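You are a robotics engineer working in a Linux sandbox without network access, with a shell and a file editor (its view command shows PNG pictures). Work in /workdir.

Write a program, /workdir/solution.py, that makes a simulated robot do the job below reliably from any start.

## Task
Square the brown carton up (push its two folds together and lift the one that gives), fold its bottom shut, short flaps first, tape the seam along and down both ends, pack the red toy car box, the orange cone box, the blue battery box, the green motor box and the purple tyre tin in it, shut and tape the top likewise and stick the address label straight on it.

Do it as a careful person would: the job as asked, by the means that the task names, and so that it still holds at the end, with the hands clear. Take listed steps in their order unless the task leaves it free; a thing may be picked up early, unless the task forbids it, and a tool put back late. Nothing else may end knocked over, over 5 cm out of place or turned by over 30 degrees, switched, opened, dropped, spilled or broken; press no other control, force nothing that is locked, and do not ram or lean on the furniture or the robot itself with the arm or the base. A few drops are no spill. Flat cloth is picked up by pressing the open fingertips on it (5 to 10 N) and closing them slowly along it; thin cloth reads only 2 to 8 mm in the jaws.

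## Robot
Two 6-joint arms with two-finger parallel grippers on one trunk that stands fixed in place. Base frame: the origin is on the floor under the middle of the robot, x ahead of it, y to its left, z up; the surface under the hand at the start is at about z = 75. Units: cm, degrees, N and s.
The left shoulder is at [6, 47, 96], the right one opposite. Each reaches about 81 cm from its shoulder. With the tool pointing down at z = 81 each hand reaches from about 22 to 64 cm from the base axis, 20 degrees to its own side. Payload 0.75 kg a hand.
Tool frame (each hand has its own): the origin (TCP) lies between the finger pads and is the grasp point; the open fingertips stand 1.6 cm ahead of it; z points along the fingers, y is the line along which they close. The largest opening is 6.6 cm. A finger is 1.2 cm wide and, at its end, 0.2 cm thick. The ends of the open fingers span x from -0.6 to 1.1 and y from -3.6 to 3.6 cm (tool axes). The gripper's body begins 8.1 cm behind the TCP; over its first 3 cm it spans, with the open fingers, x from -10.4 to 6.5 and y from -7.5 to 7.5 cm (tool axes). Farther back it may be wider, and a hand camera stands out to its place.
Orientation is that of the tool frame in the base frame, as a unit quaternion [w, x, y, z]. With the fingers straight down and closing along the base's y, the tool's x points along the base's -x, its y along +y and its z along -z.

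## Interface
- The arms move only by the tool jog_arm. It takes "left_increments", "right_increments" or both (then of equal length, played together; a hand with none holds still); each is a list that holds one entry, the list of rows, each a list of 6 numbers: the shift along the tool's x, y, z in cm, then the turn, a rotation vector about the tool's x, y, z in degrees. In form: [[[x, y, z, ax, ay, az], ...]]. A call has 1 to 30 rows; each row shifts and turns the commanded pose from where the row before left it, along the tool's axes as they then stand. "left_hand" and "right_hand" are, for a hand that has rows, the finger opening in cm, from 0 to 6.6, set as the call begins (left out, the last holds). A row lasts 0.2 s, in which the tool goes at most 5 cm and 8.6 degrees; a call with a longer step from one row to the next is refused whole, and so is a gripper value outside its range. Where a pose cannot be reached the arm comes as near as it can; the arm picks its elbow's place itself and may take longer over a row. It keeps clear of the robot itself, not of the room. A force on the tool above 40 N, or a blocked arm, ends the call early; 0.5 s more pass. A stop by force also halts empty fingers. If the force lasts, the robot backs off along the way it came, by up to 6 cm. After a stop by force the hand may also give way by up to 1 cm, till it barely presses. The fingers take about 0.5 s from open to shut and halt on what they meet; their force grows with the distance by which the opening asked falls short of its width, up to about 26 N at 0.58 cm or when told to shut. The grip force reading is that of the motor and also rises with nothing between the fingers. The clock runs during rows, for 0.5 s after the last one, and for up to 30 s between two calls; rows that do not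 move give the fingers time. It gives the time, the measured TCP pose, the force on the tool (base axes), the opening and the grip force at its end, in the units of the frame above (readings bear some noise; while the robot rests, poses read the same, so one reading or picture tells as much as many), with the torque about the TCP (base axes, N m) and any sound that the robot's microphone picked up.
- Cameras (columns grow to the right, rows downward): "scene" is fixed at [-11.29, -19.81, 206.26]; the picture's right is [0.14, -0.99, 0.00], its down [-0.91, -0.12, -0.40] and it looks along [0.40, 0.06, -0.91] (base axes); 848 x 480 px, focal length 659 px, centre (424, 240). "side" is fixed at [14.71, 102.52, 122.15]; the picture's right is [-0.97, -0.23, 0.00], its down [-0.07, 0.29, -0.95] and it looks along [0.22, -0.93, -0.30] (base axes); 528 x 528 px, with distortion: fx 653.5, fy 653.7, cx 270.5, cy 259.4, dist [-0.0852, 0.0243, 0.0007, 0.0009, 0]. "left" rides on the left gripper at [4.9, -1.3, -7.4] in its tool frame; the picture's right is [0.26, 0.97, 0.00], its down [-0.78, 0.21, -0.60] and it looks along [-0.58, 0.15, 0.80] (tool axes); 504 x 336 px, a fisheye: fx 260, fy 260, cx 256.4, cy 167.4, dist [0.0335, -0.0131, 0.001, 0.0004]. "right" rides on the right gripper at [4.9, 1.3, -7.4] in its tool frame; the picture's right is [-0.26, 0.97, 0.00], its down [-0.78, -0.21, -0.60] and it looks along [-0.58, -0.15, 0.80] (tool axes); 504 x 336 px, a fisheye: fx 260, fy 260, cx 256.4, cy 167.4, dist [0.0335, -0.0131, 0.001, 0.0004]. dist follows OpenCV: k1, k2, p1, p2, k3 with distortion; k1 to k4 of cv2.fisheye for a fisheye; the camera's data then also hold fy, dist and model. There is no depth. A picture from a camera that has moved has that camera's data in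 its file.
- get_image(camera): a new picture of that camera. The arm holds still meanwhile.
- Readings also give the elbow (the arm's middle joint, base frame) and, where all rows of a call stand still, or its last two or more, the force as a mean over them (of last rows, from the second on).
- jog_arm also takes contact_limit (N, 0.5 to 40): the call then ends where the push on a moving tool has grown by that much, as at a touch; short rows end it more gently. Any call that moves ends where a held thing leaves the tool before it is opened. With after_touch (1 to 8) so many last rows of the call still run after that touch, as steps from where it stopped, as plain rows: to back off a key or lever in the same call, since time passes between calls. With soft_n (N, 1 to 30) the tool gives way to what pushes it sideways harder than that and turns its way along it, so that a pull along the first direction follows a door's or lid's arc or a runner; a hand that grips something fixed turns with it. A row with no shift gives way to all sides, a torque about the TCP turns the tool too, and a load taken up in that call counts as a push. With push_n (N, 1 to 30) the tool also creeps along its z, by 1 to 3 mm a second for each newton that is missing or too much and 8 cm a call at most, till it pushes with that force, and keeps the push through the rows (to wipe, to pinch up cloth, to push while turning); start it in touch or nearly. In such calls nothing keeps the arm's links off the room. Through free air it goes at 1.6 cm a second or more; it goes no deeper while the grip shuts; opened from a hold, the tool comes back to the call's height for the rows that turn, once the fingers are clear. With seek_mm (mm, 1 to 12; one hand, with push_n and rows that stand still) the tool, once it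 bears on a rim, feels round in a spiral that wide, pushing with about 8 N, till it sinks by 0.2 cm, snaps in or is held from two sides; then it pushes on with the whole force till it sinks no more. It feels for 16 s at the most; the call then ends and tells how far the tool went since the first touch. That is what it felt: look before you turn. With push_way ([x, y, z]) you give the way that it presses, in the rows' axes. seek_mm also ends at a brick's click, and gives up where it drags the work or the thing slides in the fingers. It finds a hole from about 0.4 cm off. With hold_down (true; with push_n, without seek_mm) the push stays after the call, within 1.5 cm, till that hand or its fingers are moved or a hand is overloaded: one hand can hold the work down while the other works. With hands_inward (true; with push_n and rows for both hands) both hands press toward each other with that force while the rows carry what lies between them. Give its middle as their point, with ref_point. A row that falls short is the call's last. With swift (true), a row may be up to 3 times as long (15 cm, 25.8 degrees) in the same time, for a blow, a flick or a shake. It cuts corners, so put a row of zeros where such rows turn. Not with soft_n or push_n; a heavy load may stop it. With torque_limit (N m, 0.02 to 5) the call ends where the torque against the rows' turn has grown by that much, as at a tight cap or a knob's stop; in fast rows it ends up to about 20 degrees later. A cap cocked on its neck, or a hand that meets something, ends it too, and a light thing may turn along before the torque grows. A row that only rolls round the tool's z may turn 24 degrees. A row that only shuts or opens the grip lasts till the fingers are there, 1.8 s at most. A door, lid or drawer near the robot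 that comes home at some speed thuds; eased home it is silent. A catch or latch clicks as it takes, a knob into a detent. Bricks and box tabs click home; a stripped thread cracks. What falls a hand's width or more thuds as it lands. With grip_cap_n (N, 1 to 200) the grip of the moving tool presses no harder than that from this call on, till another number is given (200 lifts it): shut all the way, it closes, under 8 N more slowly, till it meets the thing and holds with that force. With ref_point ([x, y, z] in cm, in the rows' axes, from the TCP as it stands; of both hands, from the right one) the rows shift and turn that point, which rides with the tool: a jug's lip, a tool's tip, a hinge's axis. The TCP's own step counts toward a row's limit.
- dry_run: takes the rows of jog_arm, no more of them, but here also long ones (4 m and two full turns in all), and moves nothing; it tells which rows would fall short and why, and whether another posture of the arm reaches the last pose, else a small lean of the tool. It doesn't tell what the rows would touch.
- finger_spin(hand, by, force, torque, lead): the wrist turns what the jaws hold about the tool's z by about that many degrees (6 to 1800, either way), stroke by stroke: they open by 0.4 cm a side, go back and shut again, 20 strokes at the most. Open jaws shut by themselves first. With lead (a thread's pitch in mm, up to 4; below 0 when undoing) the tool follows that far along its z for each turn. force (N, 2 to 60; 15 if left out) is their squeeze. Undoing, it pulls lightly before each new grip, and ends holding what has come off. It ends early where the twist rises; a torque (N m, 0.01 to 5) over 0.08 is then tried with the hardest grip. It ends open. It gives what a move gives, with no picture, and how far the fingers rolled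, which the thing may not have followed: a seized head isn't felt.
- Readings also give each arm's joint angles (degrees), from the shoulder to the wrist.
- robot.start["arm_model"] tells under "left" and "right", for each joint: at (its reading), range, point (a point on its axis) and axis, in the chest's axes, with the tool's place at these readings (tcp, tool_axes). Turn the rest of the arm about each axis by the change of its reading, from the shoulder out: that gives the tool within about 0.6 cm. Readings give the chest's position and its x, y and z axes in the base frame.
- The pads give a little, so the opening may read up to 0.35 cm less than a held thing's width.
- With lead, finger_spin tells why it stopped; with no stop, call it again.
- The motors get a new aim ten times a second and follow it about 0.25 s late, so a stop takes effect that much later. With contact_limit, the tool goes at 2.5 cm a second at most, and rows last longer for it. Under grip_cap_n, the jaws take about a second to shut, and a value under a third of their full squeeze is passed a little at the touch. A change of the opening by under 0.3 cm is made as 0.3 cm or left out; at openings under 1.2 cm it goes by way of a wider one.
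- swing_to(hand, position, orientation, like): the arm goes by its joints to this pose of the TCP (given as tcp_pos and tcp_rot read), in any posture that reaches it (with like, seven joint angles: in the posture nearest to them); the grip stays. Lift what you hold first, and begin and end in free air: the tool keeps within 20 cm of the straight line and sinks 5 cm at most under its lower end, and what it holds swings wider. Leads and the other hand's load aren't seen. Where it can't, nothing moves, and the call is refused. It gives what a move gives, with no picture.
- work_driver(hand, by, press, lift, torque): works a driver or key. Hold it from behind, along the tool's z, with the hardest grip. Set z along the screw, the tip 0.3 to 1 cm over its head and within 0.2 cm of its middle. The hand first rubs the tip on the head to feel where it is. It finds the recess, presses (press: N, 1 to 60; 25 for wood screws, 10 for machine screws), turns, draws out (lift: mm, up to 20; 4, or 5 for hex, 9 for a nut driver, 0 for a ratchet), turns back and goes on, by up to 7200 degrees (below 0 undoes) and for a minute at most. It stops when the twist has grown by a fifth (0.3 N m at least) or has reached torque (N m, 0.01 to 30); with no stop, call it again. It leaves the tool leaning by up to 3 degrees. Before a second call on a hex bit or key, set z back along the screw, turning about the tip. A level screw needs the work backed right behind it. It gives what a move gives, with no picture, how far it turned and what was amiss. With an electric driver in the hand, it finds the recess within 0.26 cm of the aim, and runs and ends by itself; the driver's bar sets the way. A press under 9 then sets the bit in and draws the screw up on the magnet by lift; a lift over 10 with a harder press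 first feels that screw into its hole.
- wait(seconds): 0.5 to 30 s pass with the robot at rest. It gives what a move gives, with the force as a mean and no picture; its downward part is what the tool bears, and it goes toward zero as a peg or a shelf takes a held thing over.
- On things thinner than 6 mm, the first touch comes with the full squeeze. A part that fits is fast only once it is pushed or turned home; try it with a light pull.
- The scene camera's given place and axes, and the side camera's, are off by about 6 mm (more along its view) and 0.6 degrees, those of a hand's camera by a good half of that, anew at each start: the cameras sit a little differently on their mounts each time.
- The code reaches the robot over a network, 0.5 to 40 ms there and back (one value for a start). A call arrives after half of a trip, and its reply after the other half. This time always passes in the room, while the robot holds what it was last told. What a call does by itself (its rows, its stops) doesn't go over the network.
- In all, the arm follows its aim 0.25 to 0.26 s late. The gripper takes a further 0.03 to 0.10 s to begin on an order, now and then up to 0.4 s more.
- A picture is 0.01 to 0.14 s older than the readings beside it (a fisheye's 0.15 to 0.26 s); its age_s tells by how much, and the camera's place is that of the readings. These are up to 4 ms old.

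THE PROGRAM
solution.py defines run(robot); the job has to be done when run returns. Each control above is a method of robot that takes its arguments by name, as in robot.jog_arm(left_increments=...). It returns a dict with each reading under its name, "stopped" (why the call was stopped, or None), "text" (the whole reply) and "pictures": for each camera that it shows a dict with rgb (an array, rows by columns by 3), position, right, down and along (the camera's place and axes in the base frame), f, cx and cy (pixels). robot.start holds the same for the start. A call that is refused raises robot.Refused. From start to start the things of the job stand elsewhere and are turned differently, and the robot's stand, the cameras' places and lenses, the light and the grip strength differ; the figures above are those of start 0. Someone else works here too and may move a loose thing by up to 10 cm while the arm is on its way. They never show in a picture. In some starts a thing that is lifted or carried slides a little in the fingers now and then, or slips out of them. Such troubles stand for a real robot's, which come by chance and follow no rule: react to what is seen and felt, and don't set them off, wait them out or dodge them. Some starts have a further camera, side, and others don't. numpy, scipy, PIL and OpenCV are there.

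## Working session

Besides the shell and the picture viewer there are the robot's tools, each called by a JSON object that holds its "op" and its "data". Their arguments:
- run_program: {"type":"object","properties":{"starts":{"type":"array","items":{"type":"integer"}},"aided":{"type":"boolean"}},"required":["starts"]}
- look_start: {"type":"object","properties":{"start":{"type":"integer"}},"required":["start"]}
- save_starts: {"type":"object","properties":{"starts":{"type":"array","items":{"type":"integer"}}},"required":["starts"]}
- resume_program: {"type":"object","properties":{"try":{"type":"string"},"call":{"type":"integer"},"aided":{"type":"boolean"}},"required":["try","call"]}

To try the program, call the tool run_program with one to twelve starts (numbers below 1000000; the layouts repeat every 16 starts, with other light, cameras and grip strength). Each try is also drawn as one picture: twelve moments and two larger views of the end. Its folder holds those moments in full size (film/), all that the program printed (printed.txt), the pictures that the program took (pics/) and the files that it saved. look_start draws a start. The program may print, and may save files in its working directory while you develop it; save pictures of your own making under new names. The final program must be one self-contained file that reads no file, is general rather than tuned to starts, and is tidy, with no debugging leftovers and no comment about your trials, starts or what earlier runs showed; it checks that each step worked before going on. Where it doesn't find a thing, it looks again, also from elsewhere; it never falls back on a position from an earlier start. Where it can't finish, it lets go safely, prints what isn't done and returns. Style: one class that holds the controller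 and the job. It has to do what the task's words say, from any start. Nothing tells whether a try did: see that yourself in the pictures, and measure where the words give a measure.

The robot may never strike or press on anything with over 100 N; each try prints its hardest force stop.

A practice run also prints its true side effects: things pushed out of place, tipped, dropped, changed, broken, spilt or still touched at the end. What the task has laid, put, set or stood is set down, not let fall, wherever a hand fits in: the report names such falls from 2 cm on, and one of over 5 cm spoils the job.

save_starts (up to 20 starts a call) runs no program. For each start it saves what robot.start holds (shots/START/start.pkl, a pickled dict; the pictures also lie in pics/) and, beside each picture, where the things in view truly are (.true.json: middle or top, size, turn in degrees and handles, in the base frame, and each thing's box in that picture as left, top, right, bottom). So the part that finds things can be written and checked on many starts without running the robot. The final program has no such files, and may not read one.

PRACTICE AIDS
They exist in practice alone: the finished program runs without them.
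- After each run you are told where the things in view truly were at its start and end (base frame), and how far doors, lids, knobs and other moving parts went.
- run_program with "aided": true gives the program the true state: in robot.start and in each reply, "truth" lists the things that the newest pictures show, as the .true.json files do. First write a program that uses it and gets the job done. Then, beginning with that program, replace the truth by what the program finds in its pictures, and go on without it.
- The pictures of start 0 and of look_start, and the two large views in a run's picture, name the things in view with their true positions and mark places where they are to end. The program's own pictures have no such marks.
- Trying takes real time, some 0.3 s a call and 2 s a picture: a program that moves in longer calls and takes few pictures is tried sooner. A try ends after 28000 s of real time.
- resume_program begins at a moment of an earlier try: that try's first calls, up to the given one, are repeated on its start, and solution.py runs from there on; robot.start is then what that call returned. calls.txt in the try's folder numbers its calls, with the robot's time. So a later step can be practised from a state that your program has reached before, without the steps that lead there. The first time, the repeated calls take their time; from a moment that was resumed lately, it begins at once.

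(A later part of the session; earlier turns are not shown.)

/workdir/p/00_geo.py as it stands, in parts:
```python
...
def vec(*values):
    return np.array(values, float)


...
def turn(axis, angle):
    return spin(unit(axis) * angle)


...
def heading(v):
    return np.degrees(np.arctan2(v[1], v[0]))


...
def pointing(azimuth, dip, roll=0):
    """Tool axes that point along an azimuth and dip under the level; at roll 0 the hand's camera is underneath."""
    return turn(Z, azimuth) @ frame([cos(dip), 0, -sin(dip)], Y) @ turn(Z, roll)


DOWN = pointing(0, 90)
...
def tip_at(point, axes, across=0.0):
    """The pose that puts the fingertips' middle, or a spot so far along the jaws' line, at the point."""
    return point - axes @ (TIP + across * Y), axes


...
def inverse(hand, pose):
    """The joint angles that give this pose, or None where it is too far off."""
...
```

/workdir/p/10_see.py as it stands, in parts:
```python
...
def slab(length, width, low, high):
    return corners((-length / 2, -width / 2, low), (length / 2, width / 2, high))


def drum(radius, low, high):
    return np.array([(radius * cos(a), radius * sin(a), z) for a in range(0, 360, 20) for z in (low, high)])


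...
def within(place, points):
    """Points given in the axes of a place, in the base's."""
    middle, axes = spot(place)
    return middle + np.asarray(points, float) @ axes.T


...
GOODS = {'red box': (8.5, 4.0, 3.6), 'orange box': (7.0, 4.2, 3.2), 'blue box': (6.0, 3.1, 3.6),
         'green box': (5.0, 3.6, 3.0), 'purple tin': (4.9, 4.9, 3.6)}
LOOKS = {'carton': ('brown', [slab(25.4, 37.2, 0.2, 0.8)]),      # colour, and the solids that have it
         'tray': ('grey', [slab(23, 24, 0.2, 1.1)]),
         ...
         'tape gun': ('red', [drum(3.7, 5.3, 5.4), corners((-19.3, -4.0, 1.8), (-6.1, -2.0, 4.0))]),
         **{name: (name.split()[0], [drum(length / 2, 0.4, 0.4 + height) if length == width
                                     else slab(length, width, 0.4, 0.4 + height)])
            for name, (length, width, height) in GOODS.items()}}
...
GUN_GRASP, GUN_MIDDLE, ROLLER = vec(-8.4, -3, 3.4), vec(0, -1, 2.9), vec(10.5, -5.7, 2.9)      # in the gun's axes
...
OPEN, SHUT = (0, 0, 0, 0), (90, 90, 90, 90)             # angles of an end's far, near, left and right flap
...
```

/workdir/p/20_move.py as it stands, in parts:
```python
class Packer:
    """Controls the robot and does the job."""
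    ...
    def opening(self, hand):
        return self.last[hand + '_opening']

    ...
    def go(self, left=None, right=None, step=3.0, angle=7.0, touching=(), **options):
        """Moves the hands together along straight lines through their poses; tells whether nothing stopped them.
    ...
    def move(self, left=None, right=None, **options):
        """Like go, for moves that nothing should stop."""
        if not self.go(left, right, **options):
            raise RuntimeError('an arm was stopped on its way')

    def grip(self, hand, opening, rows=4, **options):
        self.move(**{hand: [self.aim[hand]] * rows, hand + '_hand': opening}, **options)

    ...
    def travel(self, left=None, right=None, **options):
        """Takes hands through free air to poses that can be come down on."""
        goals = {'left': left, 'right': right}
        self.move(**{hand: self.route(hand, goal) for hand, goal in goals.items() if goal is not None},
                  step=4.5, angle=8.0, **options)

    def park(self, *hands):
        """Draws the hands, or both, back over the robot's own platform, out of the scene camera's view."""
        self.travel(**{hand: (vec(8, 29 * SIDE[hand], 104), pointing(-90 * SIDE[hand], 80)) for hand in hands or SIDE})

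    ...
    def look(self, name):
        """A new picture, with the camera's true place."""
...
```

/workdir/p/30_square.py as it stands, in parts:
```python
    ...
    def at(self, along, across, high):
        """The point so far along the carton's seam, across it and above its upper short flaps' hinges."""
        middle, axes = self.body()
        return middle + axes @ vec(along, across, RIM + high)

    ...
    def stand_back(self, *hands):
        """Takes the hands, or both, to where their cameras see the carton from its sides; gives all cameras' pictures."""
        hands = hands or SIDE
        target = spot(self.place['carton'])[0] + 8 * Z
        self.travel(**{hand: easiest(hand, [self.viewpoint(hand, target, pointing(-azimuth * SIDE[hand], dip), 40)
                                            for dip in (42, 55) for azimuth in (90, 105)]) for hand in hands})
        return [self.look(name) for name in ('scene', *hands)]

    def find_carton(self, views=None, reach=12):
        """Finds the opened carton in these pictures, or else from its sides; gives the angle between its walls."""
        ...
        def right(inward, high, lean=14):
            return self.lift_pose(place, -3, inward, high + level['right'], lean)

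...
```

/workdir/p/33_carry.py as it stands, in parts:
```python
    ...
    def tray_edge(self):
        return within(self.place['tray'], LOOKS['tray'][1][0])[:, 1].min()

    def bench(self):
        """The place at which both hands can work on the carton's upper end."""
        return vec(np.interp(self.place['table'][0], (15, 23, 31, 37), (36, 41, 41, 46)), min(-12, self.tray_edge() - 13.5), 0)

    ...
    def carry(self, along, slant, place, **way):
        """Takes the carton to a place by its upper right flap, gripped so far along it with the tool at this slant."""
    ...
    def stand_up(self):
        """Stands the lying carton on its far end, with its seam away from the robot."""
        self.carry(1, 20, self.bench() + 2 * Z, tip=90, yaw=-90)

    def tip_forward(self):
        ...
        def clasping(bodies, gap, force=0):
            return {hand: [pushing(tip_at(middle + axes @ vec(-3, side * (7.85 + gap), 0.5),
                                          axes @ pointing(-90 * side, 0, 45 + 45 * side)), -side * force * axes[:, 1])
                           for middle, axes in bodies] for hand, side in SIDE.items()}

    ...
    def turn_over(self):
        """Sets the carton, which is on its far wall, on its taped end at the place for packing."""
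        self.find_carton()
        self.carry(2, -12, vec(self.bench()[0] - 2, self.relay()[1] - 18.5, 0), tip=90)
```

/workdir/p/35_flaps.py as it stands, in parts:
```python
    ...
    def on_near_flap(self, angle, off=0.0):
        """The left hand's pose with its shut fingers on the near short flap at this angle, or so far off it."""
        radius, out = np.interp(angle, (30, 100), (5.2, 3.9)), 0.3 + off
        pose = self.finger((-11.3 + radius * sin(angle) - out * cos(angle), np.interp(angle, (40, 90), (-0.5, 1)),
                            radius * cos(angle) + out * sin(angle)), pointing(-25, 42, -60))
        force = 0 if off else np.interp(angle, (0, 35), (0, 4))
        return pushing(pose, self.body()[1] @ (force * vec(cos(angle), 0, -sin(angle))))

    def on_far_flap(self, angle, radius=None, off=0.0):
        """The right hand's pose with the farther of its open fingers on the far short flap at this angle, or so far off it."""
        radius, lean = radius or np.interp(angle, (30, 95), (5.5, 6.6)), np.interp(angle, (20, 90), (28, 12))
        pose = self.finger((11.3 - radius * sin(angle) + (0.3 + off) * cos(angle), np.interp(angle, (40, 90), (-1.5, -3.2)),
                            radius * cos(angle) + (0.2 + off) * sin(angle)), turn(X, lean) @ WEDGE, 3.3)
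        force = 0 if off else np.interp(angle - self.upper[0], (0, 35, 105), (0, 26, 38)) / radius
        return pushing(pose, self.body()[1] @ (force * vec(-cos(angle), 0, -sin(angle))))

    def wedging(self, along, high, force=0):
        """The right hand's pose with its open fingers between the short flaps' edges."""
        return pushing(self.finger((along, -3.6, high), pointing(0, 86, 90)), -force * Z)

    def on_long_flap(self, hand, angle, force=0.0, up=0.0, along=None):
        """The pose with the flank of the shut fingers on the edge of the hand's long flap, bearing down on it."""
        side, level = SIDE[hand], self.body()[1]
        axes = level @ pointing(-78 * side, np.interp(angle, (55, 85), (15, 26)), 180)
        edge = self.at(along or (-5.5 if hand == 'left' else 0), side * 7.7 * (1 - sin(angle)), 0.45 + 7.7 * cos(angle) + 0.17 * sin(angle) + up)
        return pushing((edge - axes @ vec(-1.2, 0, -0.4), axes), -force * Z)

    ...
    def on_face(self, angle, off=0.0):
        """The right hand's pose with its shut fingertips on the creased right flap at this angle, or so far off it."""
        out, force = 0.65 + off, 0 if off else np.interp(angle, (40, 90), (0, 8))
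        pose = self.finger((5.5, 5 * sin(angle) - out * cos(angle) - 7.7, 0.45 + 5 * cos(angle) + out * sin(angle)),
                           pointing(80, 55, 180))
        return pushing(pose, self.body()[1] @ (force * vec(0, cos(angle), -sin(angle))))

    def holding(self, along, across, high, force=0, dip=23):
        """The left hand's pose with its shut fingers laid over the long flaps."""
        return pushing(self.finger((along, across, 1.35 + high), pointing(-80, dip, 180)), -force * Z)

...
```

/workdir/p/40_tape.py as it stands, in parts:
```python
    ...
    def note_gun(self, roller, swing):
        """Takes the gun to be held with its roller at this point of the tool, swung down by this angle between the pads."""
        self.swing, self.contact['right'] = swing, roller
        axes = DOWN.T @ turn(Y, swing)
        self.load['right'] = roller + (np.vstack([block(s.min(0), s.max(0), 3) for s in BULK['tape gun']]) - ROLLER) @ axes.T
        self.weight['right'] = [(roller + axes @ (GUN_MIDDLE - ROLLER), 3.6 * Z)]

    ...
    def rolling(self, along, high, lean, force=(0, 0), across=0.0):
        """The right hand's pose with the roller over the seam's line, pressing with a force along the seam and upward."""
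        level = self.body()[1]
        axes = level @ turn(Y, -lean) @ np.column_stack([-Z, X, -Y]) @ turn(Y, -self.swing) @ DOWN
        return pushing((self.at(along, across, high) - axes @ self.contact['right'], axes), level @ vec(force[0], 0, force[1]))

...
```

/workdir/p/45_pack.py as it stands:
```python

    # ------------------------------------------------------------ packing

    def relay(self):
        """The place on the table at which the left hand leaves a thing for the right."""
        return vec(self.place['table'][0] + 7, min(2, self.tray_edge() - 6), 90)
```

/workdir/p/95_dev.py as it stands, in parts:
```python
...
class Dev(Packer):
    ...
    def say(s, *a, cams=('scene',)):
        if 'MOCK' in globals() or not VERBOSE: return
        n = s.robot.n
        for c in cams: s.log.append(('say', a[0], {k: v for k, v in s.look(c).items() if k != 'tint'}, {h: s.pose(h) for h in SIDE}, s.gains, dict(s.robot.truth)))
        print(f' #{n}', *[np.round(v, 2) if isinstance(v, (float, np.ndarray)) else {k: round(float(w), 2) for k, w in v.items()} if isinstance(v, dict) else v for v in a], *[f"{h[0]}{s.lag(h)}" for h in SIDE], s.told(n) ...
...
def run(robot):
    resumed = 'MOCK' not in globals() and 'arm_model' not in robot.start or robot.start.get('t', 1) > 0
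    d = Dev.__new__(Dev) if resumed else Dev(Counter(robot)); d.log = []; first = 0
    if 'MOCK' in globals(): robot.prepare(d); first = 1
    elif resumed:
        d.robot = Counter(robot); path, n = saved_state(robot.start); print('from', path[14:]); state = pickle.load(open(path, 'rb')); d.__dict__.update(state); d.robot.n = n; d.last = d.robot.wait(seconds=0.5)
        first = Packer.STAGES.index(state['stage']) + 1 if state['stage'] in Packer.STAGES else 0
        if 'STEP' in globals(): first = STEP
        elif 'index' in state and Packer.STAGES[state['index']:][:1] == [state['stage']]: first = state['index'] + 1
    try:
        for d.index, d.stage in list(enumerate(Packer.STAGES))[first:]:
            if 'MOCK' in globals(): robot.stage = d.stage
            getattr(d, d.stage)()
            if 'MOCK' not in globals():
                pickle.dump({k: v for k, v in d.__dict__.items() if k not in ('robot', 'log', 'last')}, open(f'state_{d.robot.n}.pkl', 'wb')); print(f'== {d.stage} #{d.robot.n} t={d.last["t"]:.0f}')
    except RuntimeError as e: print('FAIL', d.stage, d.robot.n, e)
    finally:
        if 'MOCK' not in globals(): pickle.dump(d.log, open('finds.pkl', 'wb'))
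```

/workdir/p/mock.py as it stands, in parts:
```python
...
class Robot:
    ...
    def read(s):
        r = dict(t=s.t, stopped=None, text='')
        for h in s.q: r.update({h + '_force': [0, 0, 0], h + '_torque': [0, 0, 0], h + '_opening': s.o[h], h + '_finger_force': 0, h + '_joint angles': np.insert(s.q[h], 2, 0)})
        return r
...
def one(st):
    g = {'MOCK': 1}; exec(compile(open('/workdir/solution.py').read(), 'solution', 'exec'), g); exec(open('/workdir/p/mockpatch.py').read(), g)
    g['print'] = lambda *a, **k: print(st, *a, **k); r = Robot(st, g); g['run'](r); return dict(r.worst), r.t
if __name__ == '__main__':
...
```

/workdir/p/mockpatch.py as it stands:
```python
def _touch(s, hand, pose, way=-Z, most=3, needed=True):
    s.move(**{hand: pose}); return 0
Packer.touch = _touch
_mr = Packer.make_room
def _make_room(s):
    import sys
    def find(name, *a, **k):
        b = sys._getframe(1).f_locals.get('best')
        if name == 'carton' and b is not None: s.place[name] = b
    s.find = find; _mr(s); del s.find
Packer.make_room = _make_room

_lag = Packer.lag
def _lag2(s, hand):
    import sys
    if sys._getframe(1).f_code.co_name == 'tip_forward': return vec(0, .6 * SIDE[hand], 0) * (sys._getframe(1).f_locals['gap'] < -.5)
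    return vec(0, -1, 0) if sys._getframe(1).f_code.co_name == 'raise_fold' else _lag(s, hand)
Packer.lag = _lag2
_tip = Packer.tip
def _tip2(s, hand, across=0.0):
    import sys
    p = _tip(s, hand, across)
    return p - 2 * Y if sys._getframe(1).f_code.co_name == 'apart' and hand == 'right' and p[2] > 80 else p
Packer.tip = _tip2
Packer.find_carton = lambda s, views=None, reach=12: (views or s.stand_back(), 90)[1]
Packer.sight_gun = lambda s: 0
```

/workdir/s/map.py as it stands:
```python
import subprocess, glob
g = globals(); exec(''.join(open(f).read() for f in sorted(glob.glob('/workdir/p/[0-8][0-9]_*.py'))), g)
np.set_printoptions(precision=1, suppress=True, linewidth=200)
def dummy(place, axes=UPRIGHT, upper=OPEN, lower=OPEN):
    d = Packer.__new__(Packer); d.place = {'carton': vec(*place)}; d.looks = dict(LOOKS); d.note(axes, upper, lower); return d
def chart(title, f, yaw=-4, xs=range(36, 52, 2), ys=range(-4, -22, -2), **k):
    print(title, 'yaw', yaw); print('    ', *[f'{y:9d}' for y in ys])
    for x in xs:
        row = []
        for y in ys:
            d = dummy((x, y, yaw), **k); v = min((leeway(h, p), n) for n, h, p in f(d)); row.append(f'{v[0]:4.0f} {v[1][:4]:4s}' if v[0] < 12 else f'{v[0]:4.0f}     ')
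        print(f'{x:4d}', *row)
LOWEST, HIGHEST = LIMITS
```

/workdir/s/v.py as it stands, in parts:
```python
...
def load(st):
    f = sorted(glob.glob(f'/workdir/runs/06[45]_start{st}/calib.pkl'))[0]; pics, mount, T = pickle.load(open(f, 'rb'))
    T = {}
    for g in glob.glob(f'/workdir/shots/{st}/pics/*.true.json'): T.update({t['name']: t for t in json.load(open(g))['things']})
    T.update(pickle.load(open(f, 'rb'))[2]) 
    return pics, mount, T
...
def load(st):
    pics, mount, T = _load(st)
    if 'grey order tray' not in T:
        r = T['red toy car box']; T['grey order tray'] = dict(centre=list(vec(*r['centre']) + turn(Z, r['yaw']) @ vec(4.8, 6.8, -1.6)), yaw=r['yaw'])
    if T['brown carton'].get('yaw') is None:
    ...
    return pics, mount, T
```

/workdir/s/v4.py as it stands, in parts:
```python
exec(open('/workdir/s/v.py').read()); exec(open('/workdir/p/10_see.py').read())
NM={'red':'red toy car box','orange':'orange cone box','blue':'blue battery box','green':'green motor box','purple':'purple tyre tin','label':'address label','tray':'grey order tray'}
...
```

```bash
cd /workdir && sed -i 's/print(st, \*a, \*\*k)/print(st, *a, flush=True)/' p/mock.py; python p/mock.py 3 | head -3; cat > s/h1.py <<'E'
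exec(open('/workdir/s/map.py').read())
for x,y in ((38,-12),(41,-16),(46,-12)):
  for r in (0,45,90):
    print(x,y,r,'L',inverse('left',tip_at(vec(x-3,y+8,88),pointing(-90,0,r))),'R',inverse('right',tip_at(vec(x-3,y-8,88),pointing(90,0,r))),inverse('right',tip_at(vec(x-3,y-8,88),pointing(90,0,-r))))
E
python s/h1.py
```

```text
3 FAIL tip_forward 145 the left hand cannot reach [39. -3. 96.]
park           lim=((34.3,r,4,12),3) arms=((21.5,12),3) room=((17.7,l,12,tabl),3) speed=((-5.0,r,12),3)
square_up      lim=((28.0,l,1,797),3) arms=((14.2,828),3) room=((0.6,r,810,top),3) speed=((-9.9,r,774),3)
38 -12 0 L [  45.4   43.9  103.4  130.5   67.4 -155.7] R [  10.5   34.7  130.8  100.2   87.4 -165.7] [  10.5   34.7  130.8  100.2   87.4 -165.7]
38 -12 45 L [ 45.6  43.9 103.7 130.7  67.5 159. ] R [  10.5   34.9  130.4  100.1   87.4 -120.5] [ 10.6  34.8 131.1 100.3  87.4 148.9]
38 -12 90 L [ 45.6  44.1 103.7 130.9  67.6 113.7] R [ 10.5  35.3 130.1 100.1  87.4 -75.7] [ 10.6  35.1 131.1 100.3  87.5 103.5]
41 -16 0 L [  46.2   49.5   89.8  128.3   61.9 -149.2] R [   2.5   36.2  125.3   92.4   89.2 -161.5] [   2.5   36.2  125.3   92.4   89.2 -161.5]
41 -16 45 L [ 46.4  49.4  90.1 128.6  62.  165.5] R [   2.5   36.5  124.9   92.4   89.2 -116.4] [  2.5  36.2 125.7  92.4  89.2 153.1]
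41 -16 90 L [ 46.5  49.6  90.1 128.8  62.1 120.2] R [  2.5  36.9 124.6  92.4  89.2 -71.5] [  2.5  36.5 125.7  92.4  89.2 107.7]
46 -12 0 L [  38.5   50.8   86.8  120.4   65.2 -144.4] R [   8.3   40.3  113.1   97.4   86.3 -153.6] [   8.3   40.3  113.1   97.4   86.3 -153.6]
46 -12 45 L [ 38.6  50.7  87.1 120.6  65.2 170.3] R [   8.3   40.5  112.6   97.4   86.3 -108.4] [  8.3  40.2 113.5  97.5  86.3 161.1]
46 -12 90 L [ 38.7  50.9  87.2 120.8  65.3 125. ] R [  8.2  40.9 112.4  97.4  86.3 -63.5] [  8.4  40.5 113.5  97.5  86.3 115.7]
```

```bash
cd /workdir && python - <<'E'
s=open('p/33_carry.py').read()
s=s.replace("vec(-3, side * (7.85 + gap), 0.5)","vec(1.2 * side - 3.4, side * (7.85 + gap), 0.5)").replace("pointing(-90 * side, 0, 45 + 45 * side)","pointing(-90 * side, 0, -10 * side)")
open('p/33_carry.py','w').write(s)
E
p/b; N=2 python p/mock.py
```

```text
0 FAIL fold_shut 51 the left hand cannot reach [ 29. -10. 104.]
12 FAIL tape 104 the right hand cannot reach [ 58. -12. 110.]
15 FAIL fold_shut 51 the left hand cannot reach [ 29. -10. 105.]
tip_forward    lim=((18.9,r,5,902),11) arms=((14.7,904),1) room=((1.5,l,919,blue),10) speed=((-10.3,r,900),8)
turn_over      lim=((13.9,r,5,881),2) arms=((23.8,924),1) room=((0.6,r,882,plat),2) speed=((-9.4,r,880),1)
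time 354
```

```bash
cd /workdir && cat > s/h2.py <<'E'
exec(open('/workdir/s/map.py').read())
import sys
def gun(d):
    d.load={};d.contact={};d.weight={}; d.note_gun(DOWN.T @ turn(Y, 44) @ (ROLLER - GUN_GRASP) + 0.5 * Z, 44); return d
def poses(d):
    gun(d)
    return [('near0','left',d.on_near_flap(-25,3)),('near1','left',d.on_near_flap(100)),('near2','left',d.on_near_flap(20,9)),('far','right',d.on_far_flap(-15)),('wedge','right',d.wedging(0,11)),
     ('llong','left',d.on_long_flap('left',0,up=3)),('llon9','left',d.on_long_flap('left',85)),('hold','left',d.holding(-3,-2.4,0)),('hol2','left',d.holding(0,5,0,dip=35)),('face','right',d.on_face(20,3)),
     ('rfar','right',d.rolling(13.65,3.1,20)),('rfa2','right',d.rolling(13.65,-4.8,5)),('rtop','right',d.rolling(8.5,5.4,15)),('rnea','right',d.rolling(-10.5,1.9,12)),('rwal','right',d.rolling(-12.45,-4.8,60)),('rwa2','right',d.rolling(-14.45,8,60,across=-8))]
for yaw in (2,-4,-10):
    chart('bottom',poses,yaw,xs=range(36,48,2),ys=range(-8,-20,-2))
for yaw in (2,-4,-10):
    chart('top',poses,yaw,xs=range(36,48,2),ys=range(-8,-20,-2),lower=SHUT)
E
python s/h2.py
```

```text
bottom yaw 2
            -8       -10       -12       -14       -16       -18
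  36   10 llon    9 llon    7 llon    5 llon  -99 near  -99 near
  38   12 llon   10 llon    8 llon    7 llon  -99 near  -99 near
  40   13        11 llon   10 llon    9 llon  -99 near  -99 near
  42  -99 rfa2   11 rwa2   10 rwa2    9 rwa2  -99 near  -99 near
  44  -99 rfa2  -99 rfa2  -99 rfa2    3 rwa2  -99 near  -99 near
  46  -99 rfa2  -99 rfa2  -99 rfa2  -99 rfa2  -99 near  -99 near
bottom yaw -4
            -8       -10       -12       -14       -16       -18
  36   17        15        14        13        12        12     
  38   18        17        16        15        14        15     
  40   20        19        18        17        17        17     
  42   20        19        19        18        17        17     
  44  -99 rfa2   17        15        14        13        12     
  46  -99 rfa2  -99 rfa2  -99 rfa2   10 rwa2    8 rwa2    7 rwa2
bottom yaw -10
            -8       -10       -12       -14       -16       -18
  36   18        20        21        20        20        20     
  38   23        24        23        22        22        21     
  40   26        26        25        24        23        19     
  42   24        24        24        24        20        16     
  44   23        23        22        21        17        12 hold
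  46   13        21        20        18        13         6 hold
top yaw 2
            -8       -10       -12       -14       -16       -18
  36   16        15        13        10 llon    7 llon  -99 near
  38   18        15        13        10 llon    8 llon  -99 near
  40   18        16        13        11 llon    9 llon  -99 near
  42   18        16        14        12 llon   10 llon  -99 near
  44   17        16        14        13        10 near  -99 near
  46  -99 rfa2  -99 rfa2   15        14         8 near  -99 near
top yaw -4
            -8       -10       -12       -14       -16       -18
  36   16        19        18        15        13        12 llon
  38   18        20        18        16        14        13     
  40   19        21        19        17        16        13     
  42   21        22        20        18        14        11 hold
  44   23        21        19        15        12 hold    8 hold
  46   18        19        16        13         9 hold    4 hold
top yaw -10
            -8       -10       -12       -14       -16       -18
  36   15        19        22        21        20        16     
  38   17        20        23        21        18        14     
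  40   19        22        21        19        15        12 hold
  42   21        22        19        16        13         9 hold
  44   22        20        17        14        10 hold    5 hold
  46   20        17        14        11 hold    6 hold    0 hold
```

```bash
cd /workdir && sed -i 's/self.tray_edge() - 13.5), 0)/self.tray_edge() - 13.5), -5)/; s/self.bench() + 2 \* Z/self.bench()/' p/33_carry.py && p/b; python p/mock.py
```

```text
park           lim=((19.0,r,4,12),11) arms=((5.5,12),9) room=((14.1,l,12,tabl),7) speed=((-7.2,r,12),11)
square_up      lim=((13.4,l,1,797),15) arms=((14.0,828),2) room=((-0.3,r,809,tape),2) speed=((-10.0,r,765),1)
lock_square    lim=((5.8,l,5,848),11) arms=((8.0,845),2) room=((0.5,l,845,plat),11) speed=((-10.1,l,851),0)
stand_up       lim=((25.4,r,2,880),15) arms=((18.8,884),15) room=((0.8,r,881,plat),11) speed=((-11.6,r,884),15)
fold_shut      lim=((16.8,l,4,958),11) arms=((0.6,958),2) room=((7.0,l,965,tabl),2) speed=((-11.1,l,968),12)
hold_shut      lim=((19.0,l,4,1023),11) arms=((5.7,1023),1) room=((6.0,l,1026,purp),5) speed=((-10.8,l,1021),0)
take_gun       lim=((25.2,r,2,1062),8) arms=((17.0,1062),0) room=((-3.2,r,1072,tabl),13) speed=((-10.0,r,1065),0)
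tape           lim=((15.6,r,4,1131),0) arms=((2.0,1124),0) room=((-2.2,r,1107,tabl),13) speed=((-7.5,r,1098),0)
return_gun     lim=((15.8,r,4,1077),0) arms=((14.7,1077),0) room=((-4.0,r,1079,tabl),15) speed=((-6.8,r,1077),0)
tip_forward    lim=((12.8,r,5,902),11) arms=((14.7,904),0) room=((1.5,l,919,blue),10) speed=((-10.3,r,900),8)
turn_over      lim=((8.3,r,5,882),0) arms=((23.8,924),0) room=((0.6,r,882,plat),2) speed=((-11.5,r,880),0)
time 354
```

{"op": "resume_program", "data": {"try": "079_start11", "call": 225, "aided": true}}

```text
start 11: the program ran to its end; ended at 455 s after 37 calls; force stops 0; side effects: none; picture: runs/081_start11/film.png
truly, at the start (base frame, cm): brown carton middle [41.1, -3.0, 75.2], turned -92.0 degrees; red toy car box middle [27.7, 29.3, 77.2], turned -90.0 degrees; brown carton inside top [36.6, -2.9, 82.8], turned -92.0 degrees; orange cone box middle [35.1, 29.7, 77.0], turned -90.0 degrees; blue battery box middle [42.0, 26.5, 77.2], turned -90.0 degrees; green motor box middle [36.1, 18.5, 76.9], turned -90.0 degrees; purple tyre tin middle [28.1, 18.1, 77.2], turned -90.0 degrees; address label middle [53.8, 17.8, 82.5], turned -86.0 degrees; grey order tray middle [34.5, 24.5, 75.6], turned -90.0 degrees; brown carton left bottom flap middle [32.7, 0.8, 75.8], turned to 0.0 degrees (shut 90.0, open 0.0); brown carton front bottom flap middle [32.2, -2.7, 75.2], turned to 0.0 degrees (shut 90.0, open 0.0); brown carton left wall middle [41.2, 0.5, 75.8], turned to 2.0 degrees (shut 90.0, open 0.0); label feeder middle [56.4, 18.0, 78.7], turned -86.0 degrees; remote control middle [56.2, 44.0, 76.3], turned -86.0 degrees; brown carton back bottom flap middle [31.8, -17.7, 76.1], turned to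 0.0 degrees (shut 90.0, open 0.0); brown carton left top flap middle [49.7, 0.2, 75.8], turned to 0.0 degrees (shut 90.0, open 0.0)
truly, at the end (base frame, cm): brown carton middle [35.4, -9.5, 80.2], turned 0.0 degrees; red toy car box middle [27.7, 29.3, 77.2], turned -90.0 degrees; brown carton inside top [35.4, -17.2, 75.8], turned 0.0 degrees; orange cone box middle [35.1, 29.7, 77.0], turned -90.0 degrees; blue battery box middle [42.0, 26.5, 77.2], turned -90.0 degrees; green motor box middle [36.1, 18.5, 76.9], turned -90.0 degrees; purple tyre tin middle [28.1, 18.1, 77.2], turned -90.0 degrees; address label middle [53.8, 17.8, 82.5], turned -86.0 degrees; brown carton back top flap middle [36.0, -24.9, 89.2], turned to 0.0 degrees (shut 90.0, open 0.0); brown carton right top flap middle [46.9, -17.2, 88.8], turned to 0.0 degrees (shut 90.0, open 0.0); brown carton back wall middle [36.0, -24.9, 80.3], turned to 92.6 degrees (shut 90.0, open 0.0); brown carton front top flap middle [35.4, -9.6, 89.1], turned to 0.7 degrees (shut 90.0, open 0.0); brown carton left top flap middle [24.6, -17.2, 88.8], turned to 0.3 degrees (shut 90.0, open 0.0); brown carton right wall middle [46.9, -17.2, 80.3], turned to 87.4 degrees (shut 90.0, open 0.0); grey order tray middle [34.5, 24.5, 75.6], turned -90.0 degrees; brown carton back bottom flap middle [36.1, -21.1, 75.2], turned to 89.9 degrees (shut 90.0, open 0.0)
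truly, parts that move: brown carton left bottom flap turns from 90 (shut) to 0 (open) degrees: 0 at the start, 0 to 90 on the way, 89.9 at the end; brown carton front bottom flap turns from 90 (shut) to 0 (open) degrees: 0 at the start, 0 to 90.3 on the way, 90.3 at the end; brown carton left wall turns from 90 (shut) to 0 (open) degrees: 2 at the start, 2 to 87.4 on the way, 87.4 at the end; brown carton back bottom flap turns from 90 (shut) to 0 (open) degrees: 0 at the start, 0 to 90 on the way, 89.9 at the end; brown carton left top flap turns from 90 (shut) to 0 (open) degrees: 0 at the start, 0 to 0.3 on the way, 0.3 at the end; brown carton right bottom flap turns from 90 (shut) to 0 (open) degrees: 90 at the start, 89.9 to 90 on the way, 89.9 at the end; brown carton right wall turns from 90 (shut) to 0 (open) degrees: 87.4 at the start, 87.4 to 87.4 on the way, 87.4 at the end; brown carton back wall turns from 90 (shut) to 0 (open) degrees: 92.6 at the start, 92.6 to 92.6 on the way, 92.6 at the end
from 079_start11/state_225.pkl
 #232 found carton [ 38.4 -12.5  -6.2] 0.3 C[39.2, -5.2, 87.6] 173.0 t90 bb=90 fb=90 ft=2 rb=90
 #232 square [ 38.3 -12.4  -6.3  88.2] l[-0.1  0.1 -0.1] r[-0.1 -0.   0.2]  
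 #239 clasped 0.04 1.27 l[ 0.3 -0.   0.1] r[ 0.1  0.  -0.2] C[39.5, -5.5, 87.7] 172.0 t90 bb=90 fb=90 lb=90 rb=90 rw=87 
 #241 tipping l[0.2 0.  0.1] r[ 0.1 -0.1 -0.3] C[39.4, -5.6, 93.1] 173.0 t90 bb=90 fb=90 lb=90 rb=90 rw=87 
 #243 tipped l[ 0.3 -0.1  1.2] r[ 0.4 -0.2  0.4] C[38.8, -5.4, 86.3] -91.0 t90 bb=90 fb=90 lb=90 rb=90 rw=87 
== tip_forward #246 t=424
 #252 found carton [ 38.8 -12.8  -1.2] 0.6 C[38.5, -5.3, 86.4] -92.0 t93 bb=90 fb=90 rw=87
 #252 square [ 38.8 -12.6  -1.1  87.8] l[-0.2  0.3  0. ] r[-0.1 -0.1 -0.1]  
 #256 taken 0.27 l[-0.2  0.4  0.2] r[ 0.1  0.1 -0.1] C[38.4, -5.3, 86.4] -92.0 t93 bb=90 lw=87 rb=90 rw=87 
 #259 carried 0.24 l[-0.2  0.4  0.2] r[ 0.2 -0.2  0.1] C[35.4, -9.5, 80.3] 0.0 t90 bb=90 rb=90 rw=87 
== turn_over #262 t=455
```

```bash
cd /workdir && python - <<'E'
s=open('p/10_see.py').read()
s=s.replace("drum(length / 2, 0.4, 0.4 + height)","drum(length / 2, 0.2, 0.2 + height)").replace("slab(length, width, 0.4, 0.4 + height)","slab(length, width, 0.2, 0.2 + height)")
s=s.replace("LOOKS = {'carton'","""SLOTS = {'green box': (2.8, -3.6, 0), 'purple tin': (-2.8, -3.6, 0), 'blue box': (-2.8, 3.6, 0),
         'orange box': (2.8, 3.15, 0), 'red box': (2.8, 2.4, 3.2)}      # along the seam, across it, above the floor
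LOOKS = {'carton'""")
open('p/10_see.py','w').write(s)
s=open('p/33_carry.py').read()
s=s.replace("self.relay()[1] - 18.5","self.relay()[1] - 21")
open('p/33_carry.py','w').write(s)
open('p/45_pack.py','w').write('''
    # ------------------------------------------------------------ packing

    def relay(self):
        """The place on the table at which the left hand leaves a thing for the right."""
        return vec(self.place['table'][0] + 7, min(2, self.tray_edge() - 6), -90)

    def on_thing(self, hand, name, place, up=0.0):
        """The hand's pose round a thing at this place, or so far above; the hand points along the place's heading."""
        along = 3.3 - abs(SLOTS[name][1]) if hand == 'right' else -0.3
        return within(place, (along, 0, GOODS[name][2] - 0.3 + up)), pointing(place[2], 61)

    def holds(self, hand):
        return 2.3 < self.opening(hand) < 5.3

    def pick(self, hand, name):
        """Takes a thing up by its sides; tells whether the hand has it."""
        length, width, height = GOODS[name]
        for _ in range(4):
            place, middle = self.place[name].copy(), -50 if hand == 'left' else 80
            if length == width:
                place[2] = self.place.get('red box', self.relay())[2] if hand == 'left' else 90
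            place[2] = (place[2] - middle + 90) % 180 + middle - 90
            self.travel(**{hand: self.on_thing(hand, name, place, 8), hand + '_hand': 6.6})
            if self.find(name, [self.look(hand), self.look('scene')]) < 1:
                break
        place[:2] = self.place[name][:2]
        self.move(**{hand: self.on_thing(hand, name, place, 3), hand + '_hand': min(width + 2, 6.6)}, step=2)
        if self.go(**{hand: self.on_thing(hand, name, place)}, step=1):
            self.grip(hand, 0, touching=[hand], grip_cap_n=200)
        self.say('gripped', name, self.opening(hand))
        if not self.holds(hand):
            self.grip(hand, min(width + 2, 6.6))
        self.move(**{hand: self.on_thing(hand, name, place, 6)}, step=1.5)
        if not self.holds(hand) or self.opening(hand) > width + 1.5:
            return False
        point, axes = self.on_thing(hand, name, place)
        self.load[hand] = (within(place, LOOKS[name][1][0]) - point) @ axes
        del self.place[name]
        return True

    def put(self, hand, name, place, base, over):
        """Sets the thing down from so high over a place, on what has this height; tells whether it was still held."""
        self.travel(**{hand: self.on_thing(hand, name, place, over)})
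        self.move(**{hand: self.on_thing(hand, name, place, base + 1.5)}, step=1.5)
        self.say('over', name, self.opening(hand))
        self.move(**{hand: self.on_thing(hand, name, place, base)}, step=0.7, touching=[hand])
        held, self.load[hand], self.place[name] = self.holds(hand), np.zeros((0, 3)), place
        self.say('down', name, self.opening(hand))
        self.grip(hand, self.opening(hand) + 1.2)
        self.move(**{hand: self.on_thing(hand, name, place, over)}, step=2)
        return held

    def pack(self):
        for name, (along, across, base) in SLOTS.items():
            self.stand_back('right')
            while not (self.pick('left', name) and self.put('left', name, self.relay(), 0, 7)):
                raise RuntimeError('lost')
            self.find_carton()
            self.park('left')
            if not self.pick('right', name):
                raise RuntimeError('lost')
            slot = vec(*self.at(along, across, 0)[:2], self.place['carton'][2] + 90 * np.sign(across))
            self.put('right', name, slot, base + 1.0, 20.5)
            del self.place[name]

    def pull_in(self):
        """Slides the packed carton to the bench."""
        self.find_carton()
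        self.carry(0, 10, self.bench(), lift=0.2)
''')
E
echo "    STAGES = ['get_bearings', 'square_up', 'lock_square', 'stand_up', 'fold_shut', 'hold_shut', 'take_gun', 'tape', 'return_gun', 'tip_forward', 'turn_over', 'pack', 'pull_in', 'fold_shut', 'hold_shut', 'take_gun', 'tape', 'return_gun']" > p/90_run.py
cat >> p/mockpatch.py <<'E'
_pick = Packer.pick
def _pick2(s, hand, name):
    s.handled = [name, 'tray']; s.opening = lambda h: 3.5; return _pick(s, hand, name)
Packer.pick = _pick2
E
sed -i "s/robot.stage = d.stage/robot.stage = f'{d.index} {d.stage}'/" p/95_dev.py
p/b; N=7 python p/mock.py
```

```text
11 pack        lim=((6.4,l,4,1177),7) arms=((22.5,1167),11) room=((-2.5,l,1173,tabl),9) speed=((-18.3,l,1177),7)
12 pull_in     lim=((31.4,r,4,1212),0) arms=((14.5,888),0) room=((12.2,r,882,tape),6) speed=((-10.0,r,882),2)
13 fold_shut   lim=((16.6,l,4,960),0) arms=((0.8,960),0) room=((2.5,l,979,plat),11) speed=((-11.8,l,970),12)
14 hold_shut   lim=((12.7,l,1,1028),15) arms=((5.9,1025),0) room=((0.4,l,1028,top),0) speed=((-8.3,r,1023),1)
15 take_gun    lim=((25.2,r,2,1064),8) arms=((18.7,1064),1) room=((-3.2,r,1074,tabl),13) speed=((-10.1,r,1067),0)
16 tape        lim=((13.3,l,1,1126),15) arms=((1.8,1126),8) room=((-2.6,r,1109,tabl),15) speed=((-7.2,r,1100),0)
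17 return_gun  lim=((15.8,r,4,1079),0) arms=((17.7,1079),0) room=((-4.0,r,1081,tabl),15) speed=((-6.8,r,1079),0)
time 822
```

```bash
cd /workdir && sed -n '1028p;1177p;1173p;979p;1126p' solution.py
```

```text
            self.move(left=near, right=far[:-2], step=1)
        self.move(left=[self.holding(-3, -2.4, 0, 8), self.holding(-3, -2.4, 0, 19)], step=0.5)
        self.move(left=[self.holding(-3, -2.4, 0), self.holding(-3, -2.4, 2), self.holding(0, 5, 2, dip=35), self.holding(0, 5, 0, dip=35),
            self.grip(hand, 0, touching=[hand], grip_cap_n=200)
        self.move(**{hand: self.on_thing(hand, name, place, 6)}, step=1.5)
```

```bash
cd /workdir && ls && ls p x s && wc -l p/*.py && cat p/b
```

```text
dev
p
pics
runs
s
shots
solution.py
start0
v
x
p:
00_geo.py
10_see.py
20_move.py
25_cal.py
30_square.py
33_carry.py
35_flaps.py
40_tape.py
45_pack.py
90_run.py
95_dev.py
b
mock.py
mockpatch.py
x

s:
cal.pkl
cal1.py
cal16.pkl
cal2.py
cal3.py
design.py
f.py
f1.py
g1.py
g2.py
g3.py
g4.py
g5.py
g6.py
h0.txt
h1.py
h2.py
h40.txt
hold.py
kp.py
lay.py
lib.py
m1.py
m2.py
map.py
o1.py
o2.py
o3.py
places.pkl
stiff.py
t1.py
t2.py
t3.py
t4.py
v.py
v1.py
v2.py
v3.py
v4.py
v5.py
v6.py
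v7.py
x1.py

x:
hold.py
insp.py
over.py
pop.py
  217 p/00_geo.py
  198 p/10_see.py
  195 p/20_move.py
   94 p/25_cal.py
  150 p/30_square.py
   73 p/33_carry.py
  104 p/35_flaps.py
  112 p/40_tape.py
   70 p/45_pack.py
    1 p/90_run.py
   71 p/95_dev.py
   53 p/mock.py
   30 p/mockpatch.py
 1368 total
#!/bin/bash
# b [STEP] : build the dev solution
cd /workdir; cat p/[0-9][0-9]_*.py > solution.py; echo "VERBOSE = ${V:-1}" >> solution.py
[ -n "$1" ] && echo "STEP = $1" >> solution.py
python -m pyflakes solution.py 2>/dev/null | grep -v "STEP"; true
```

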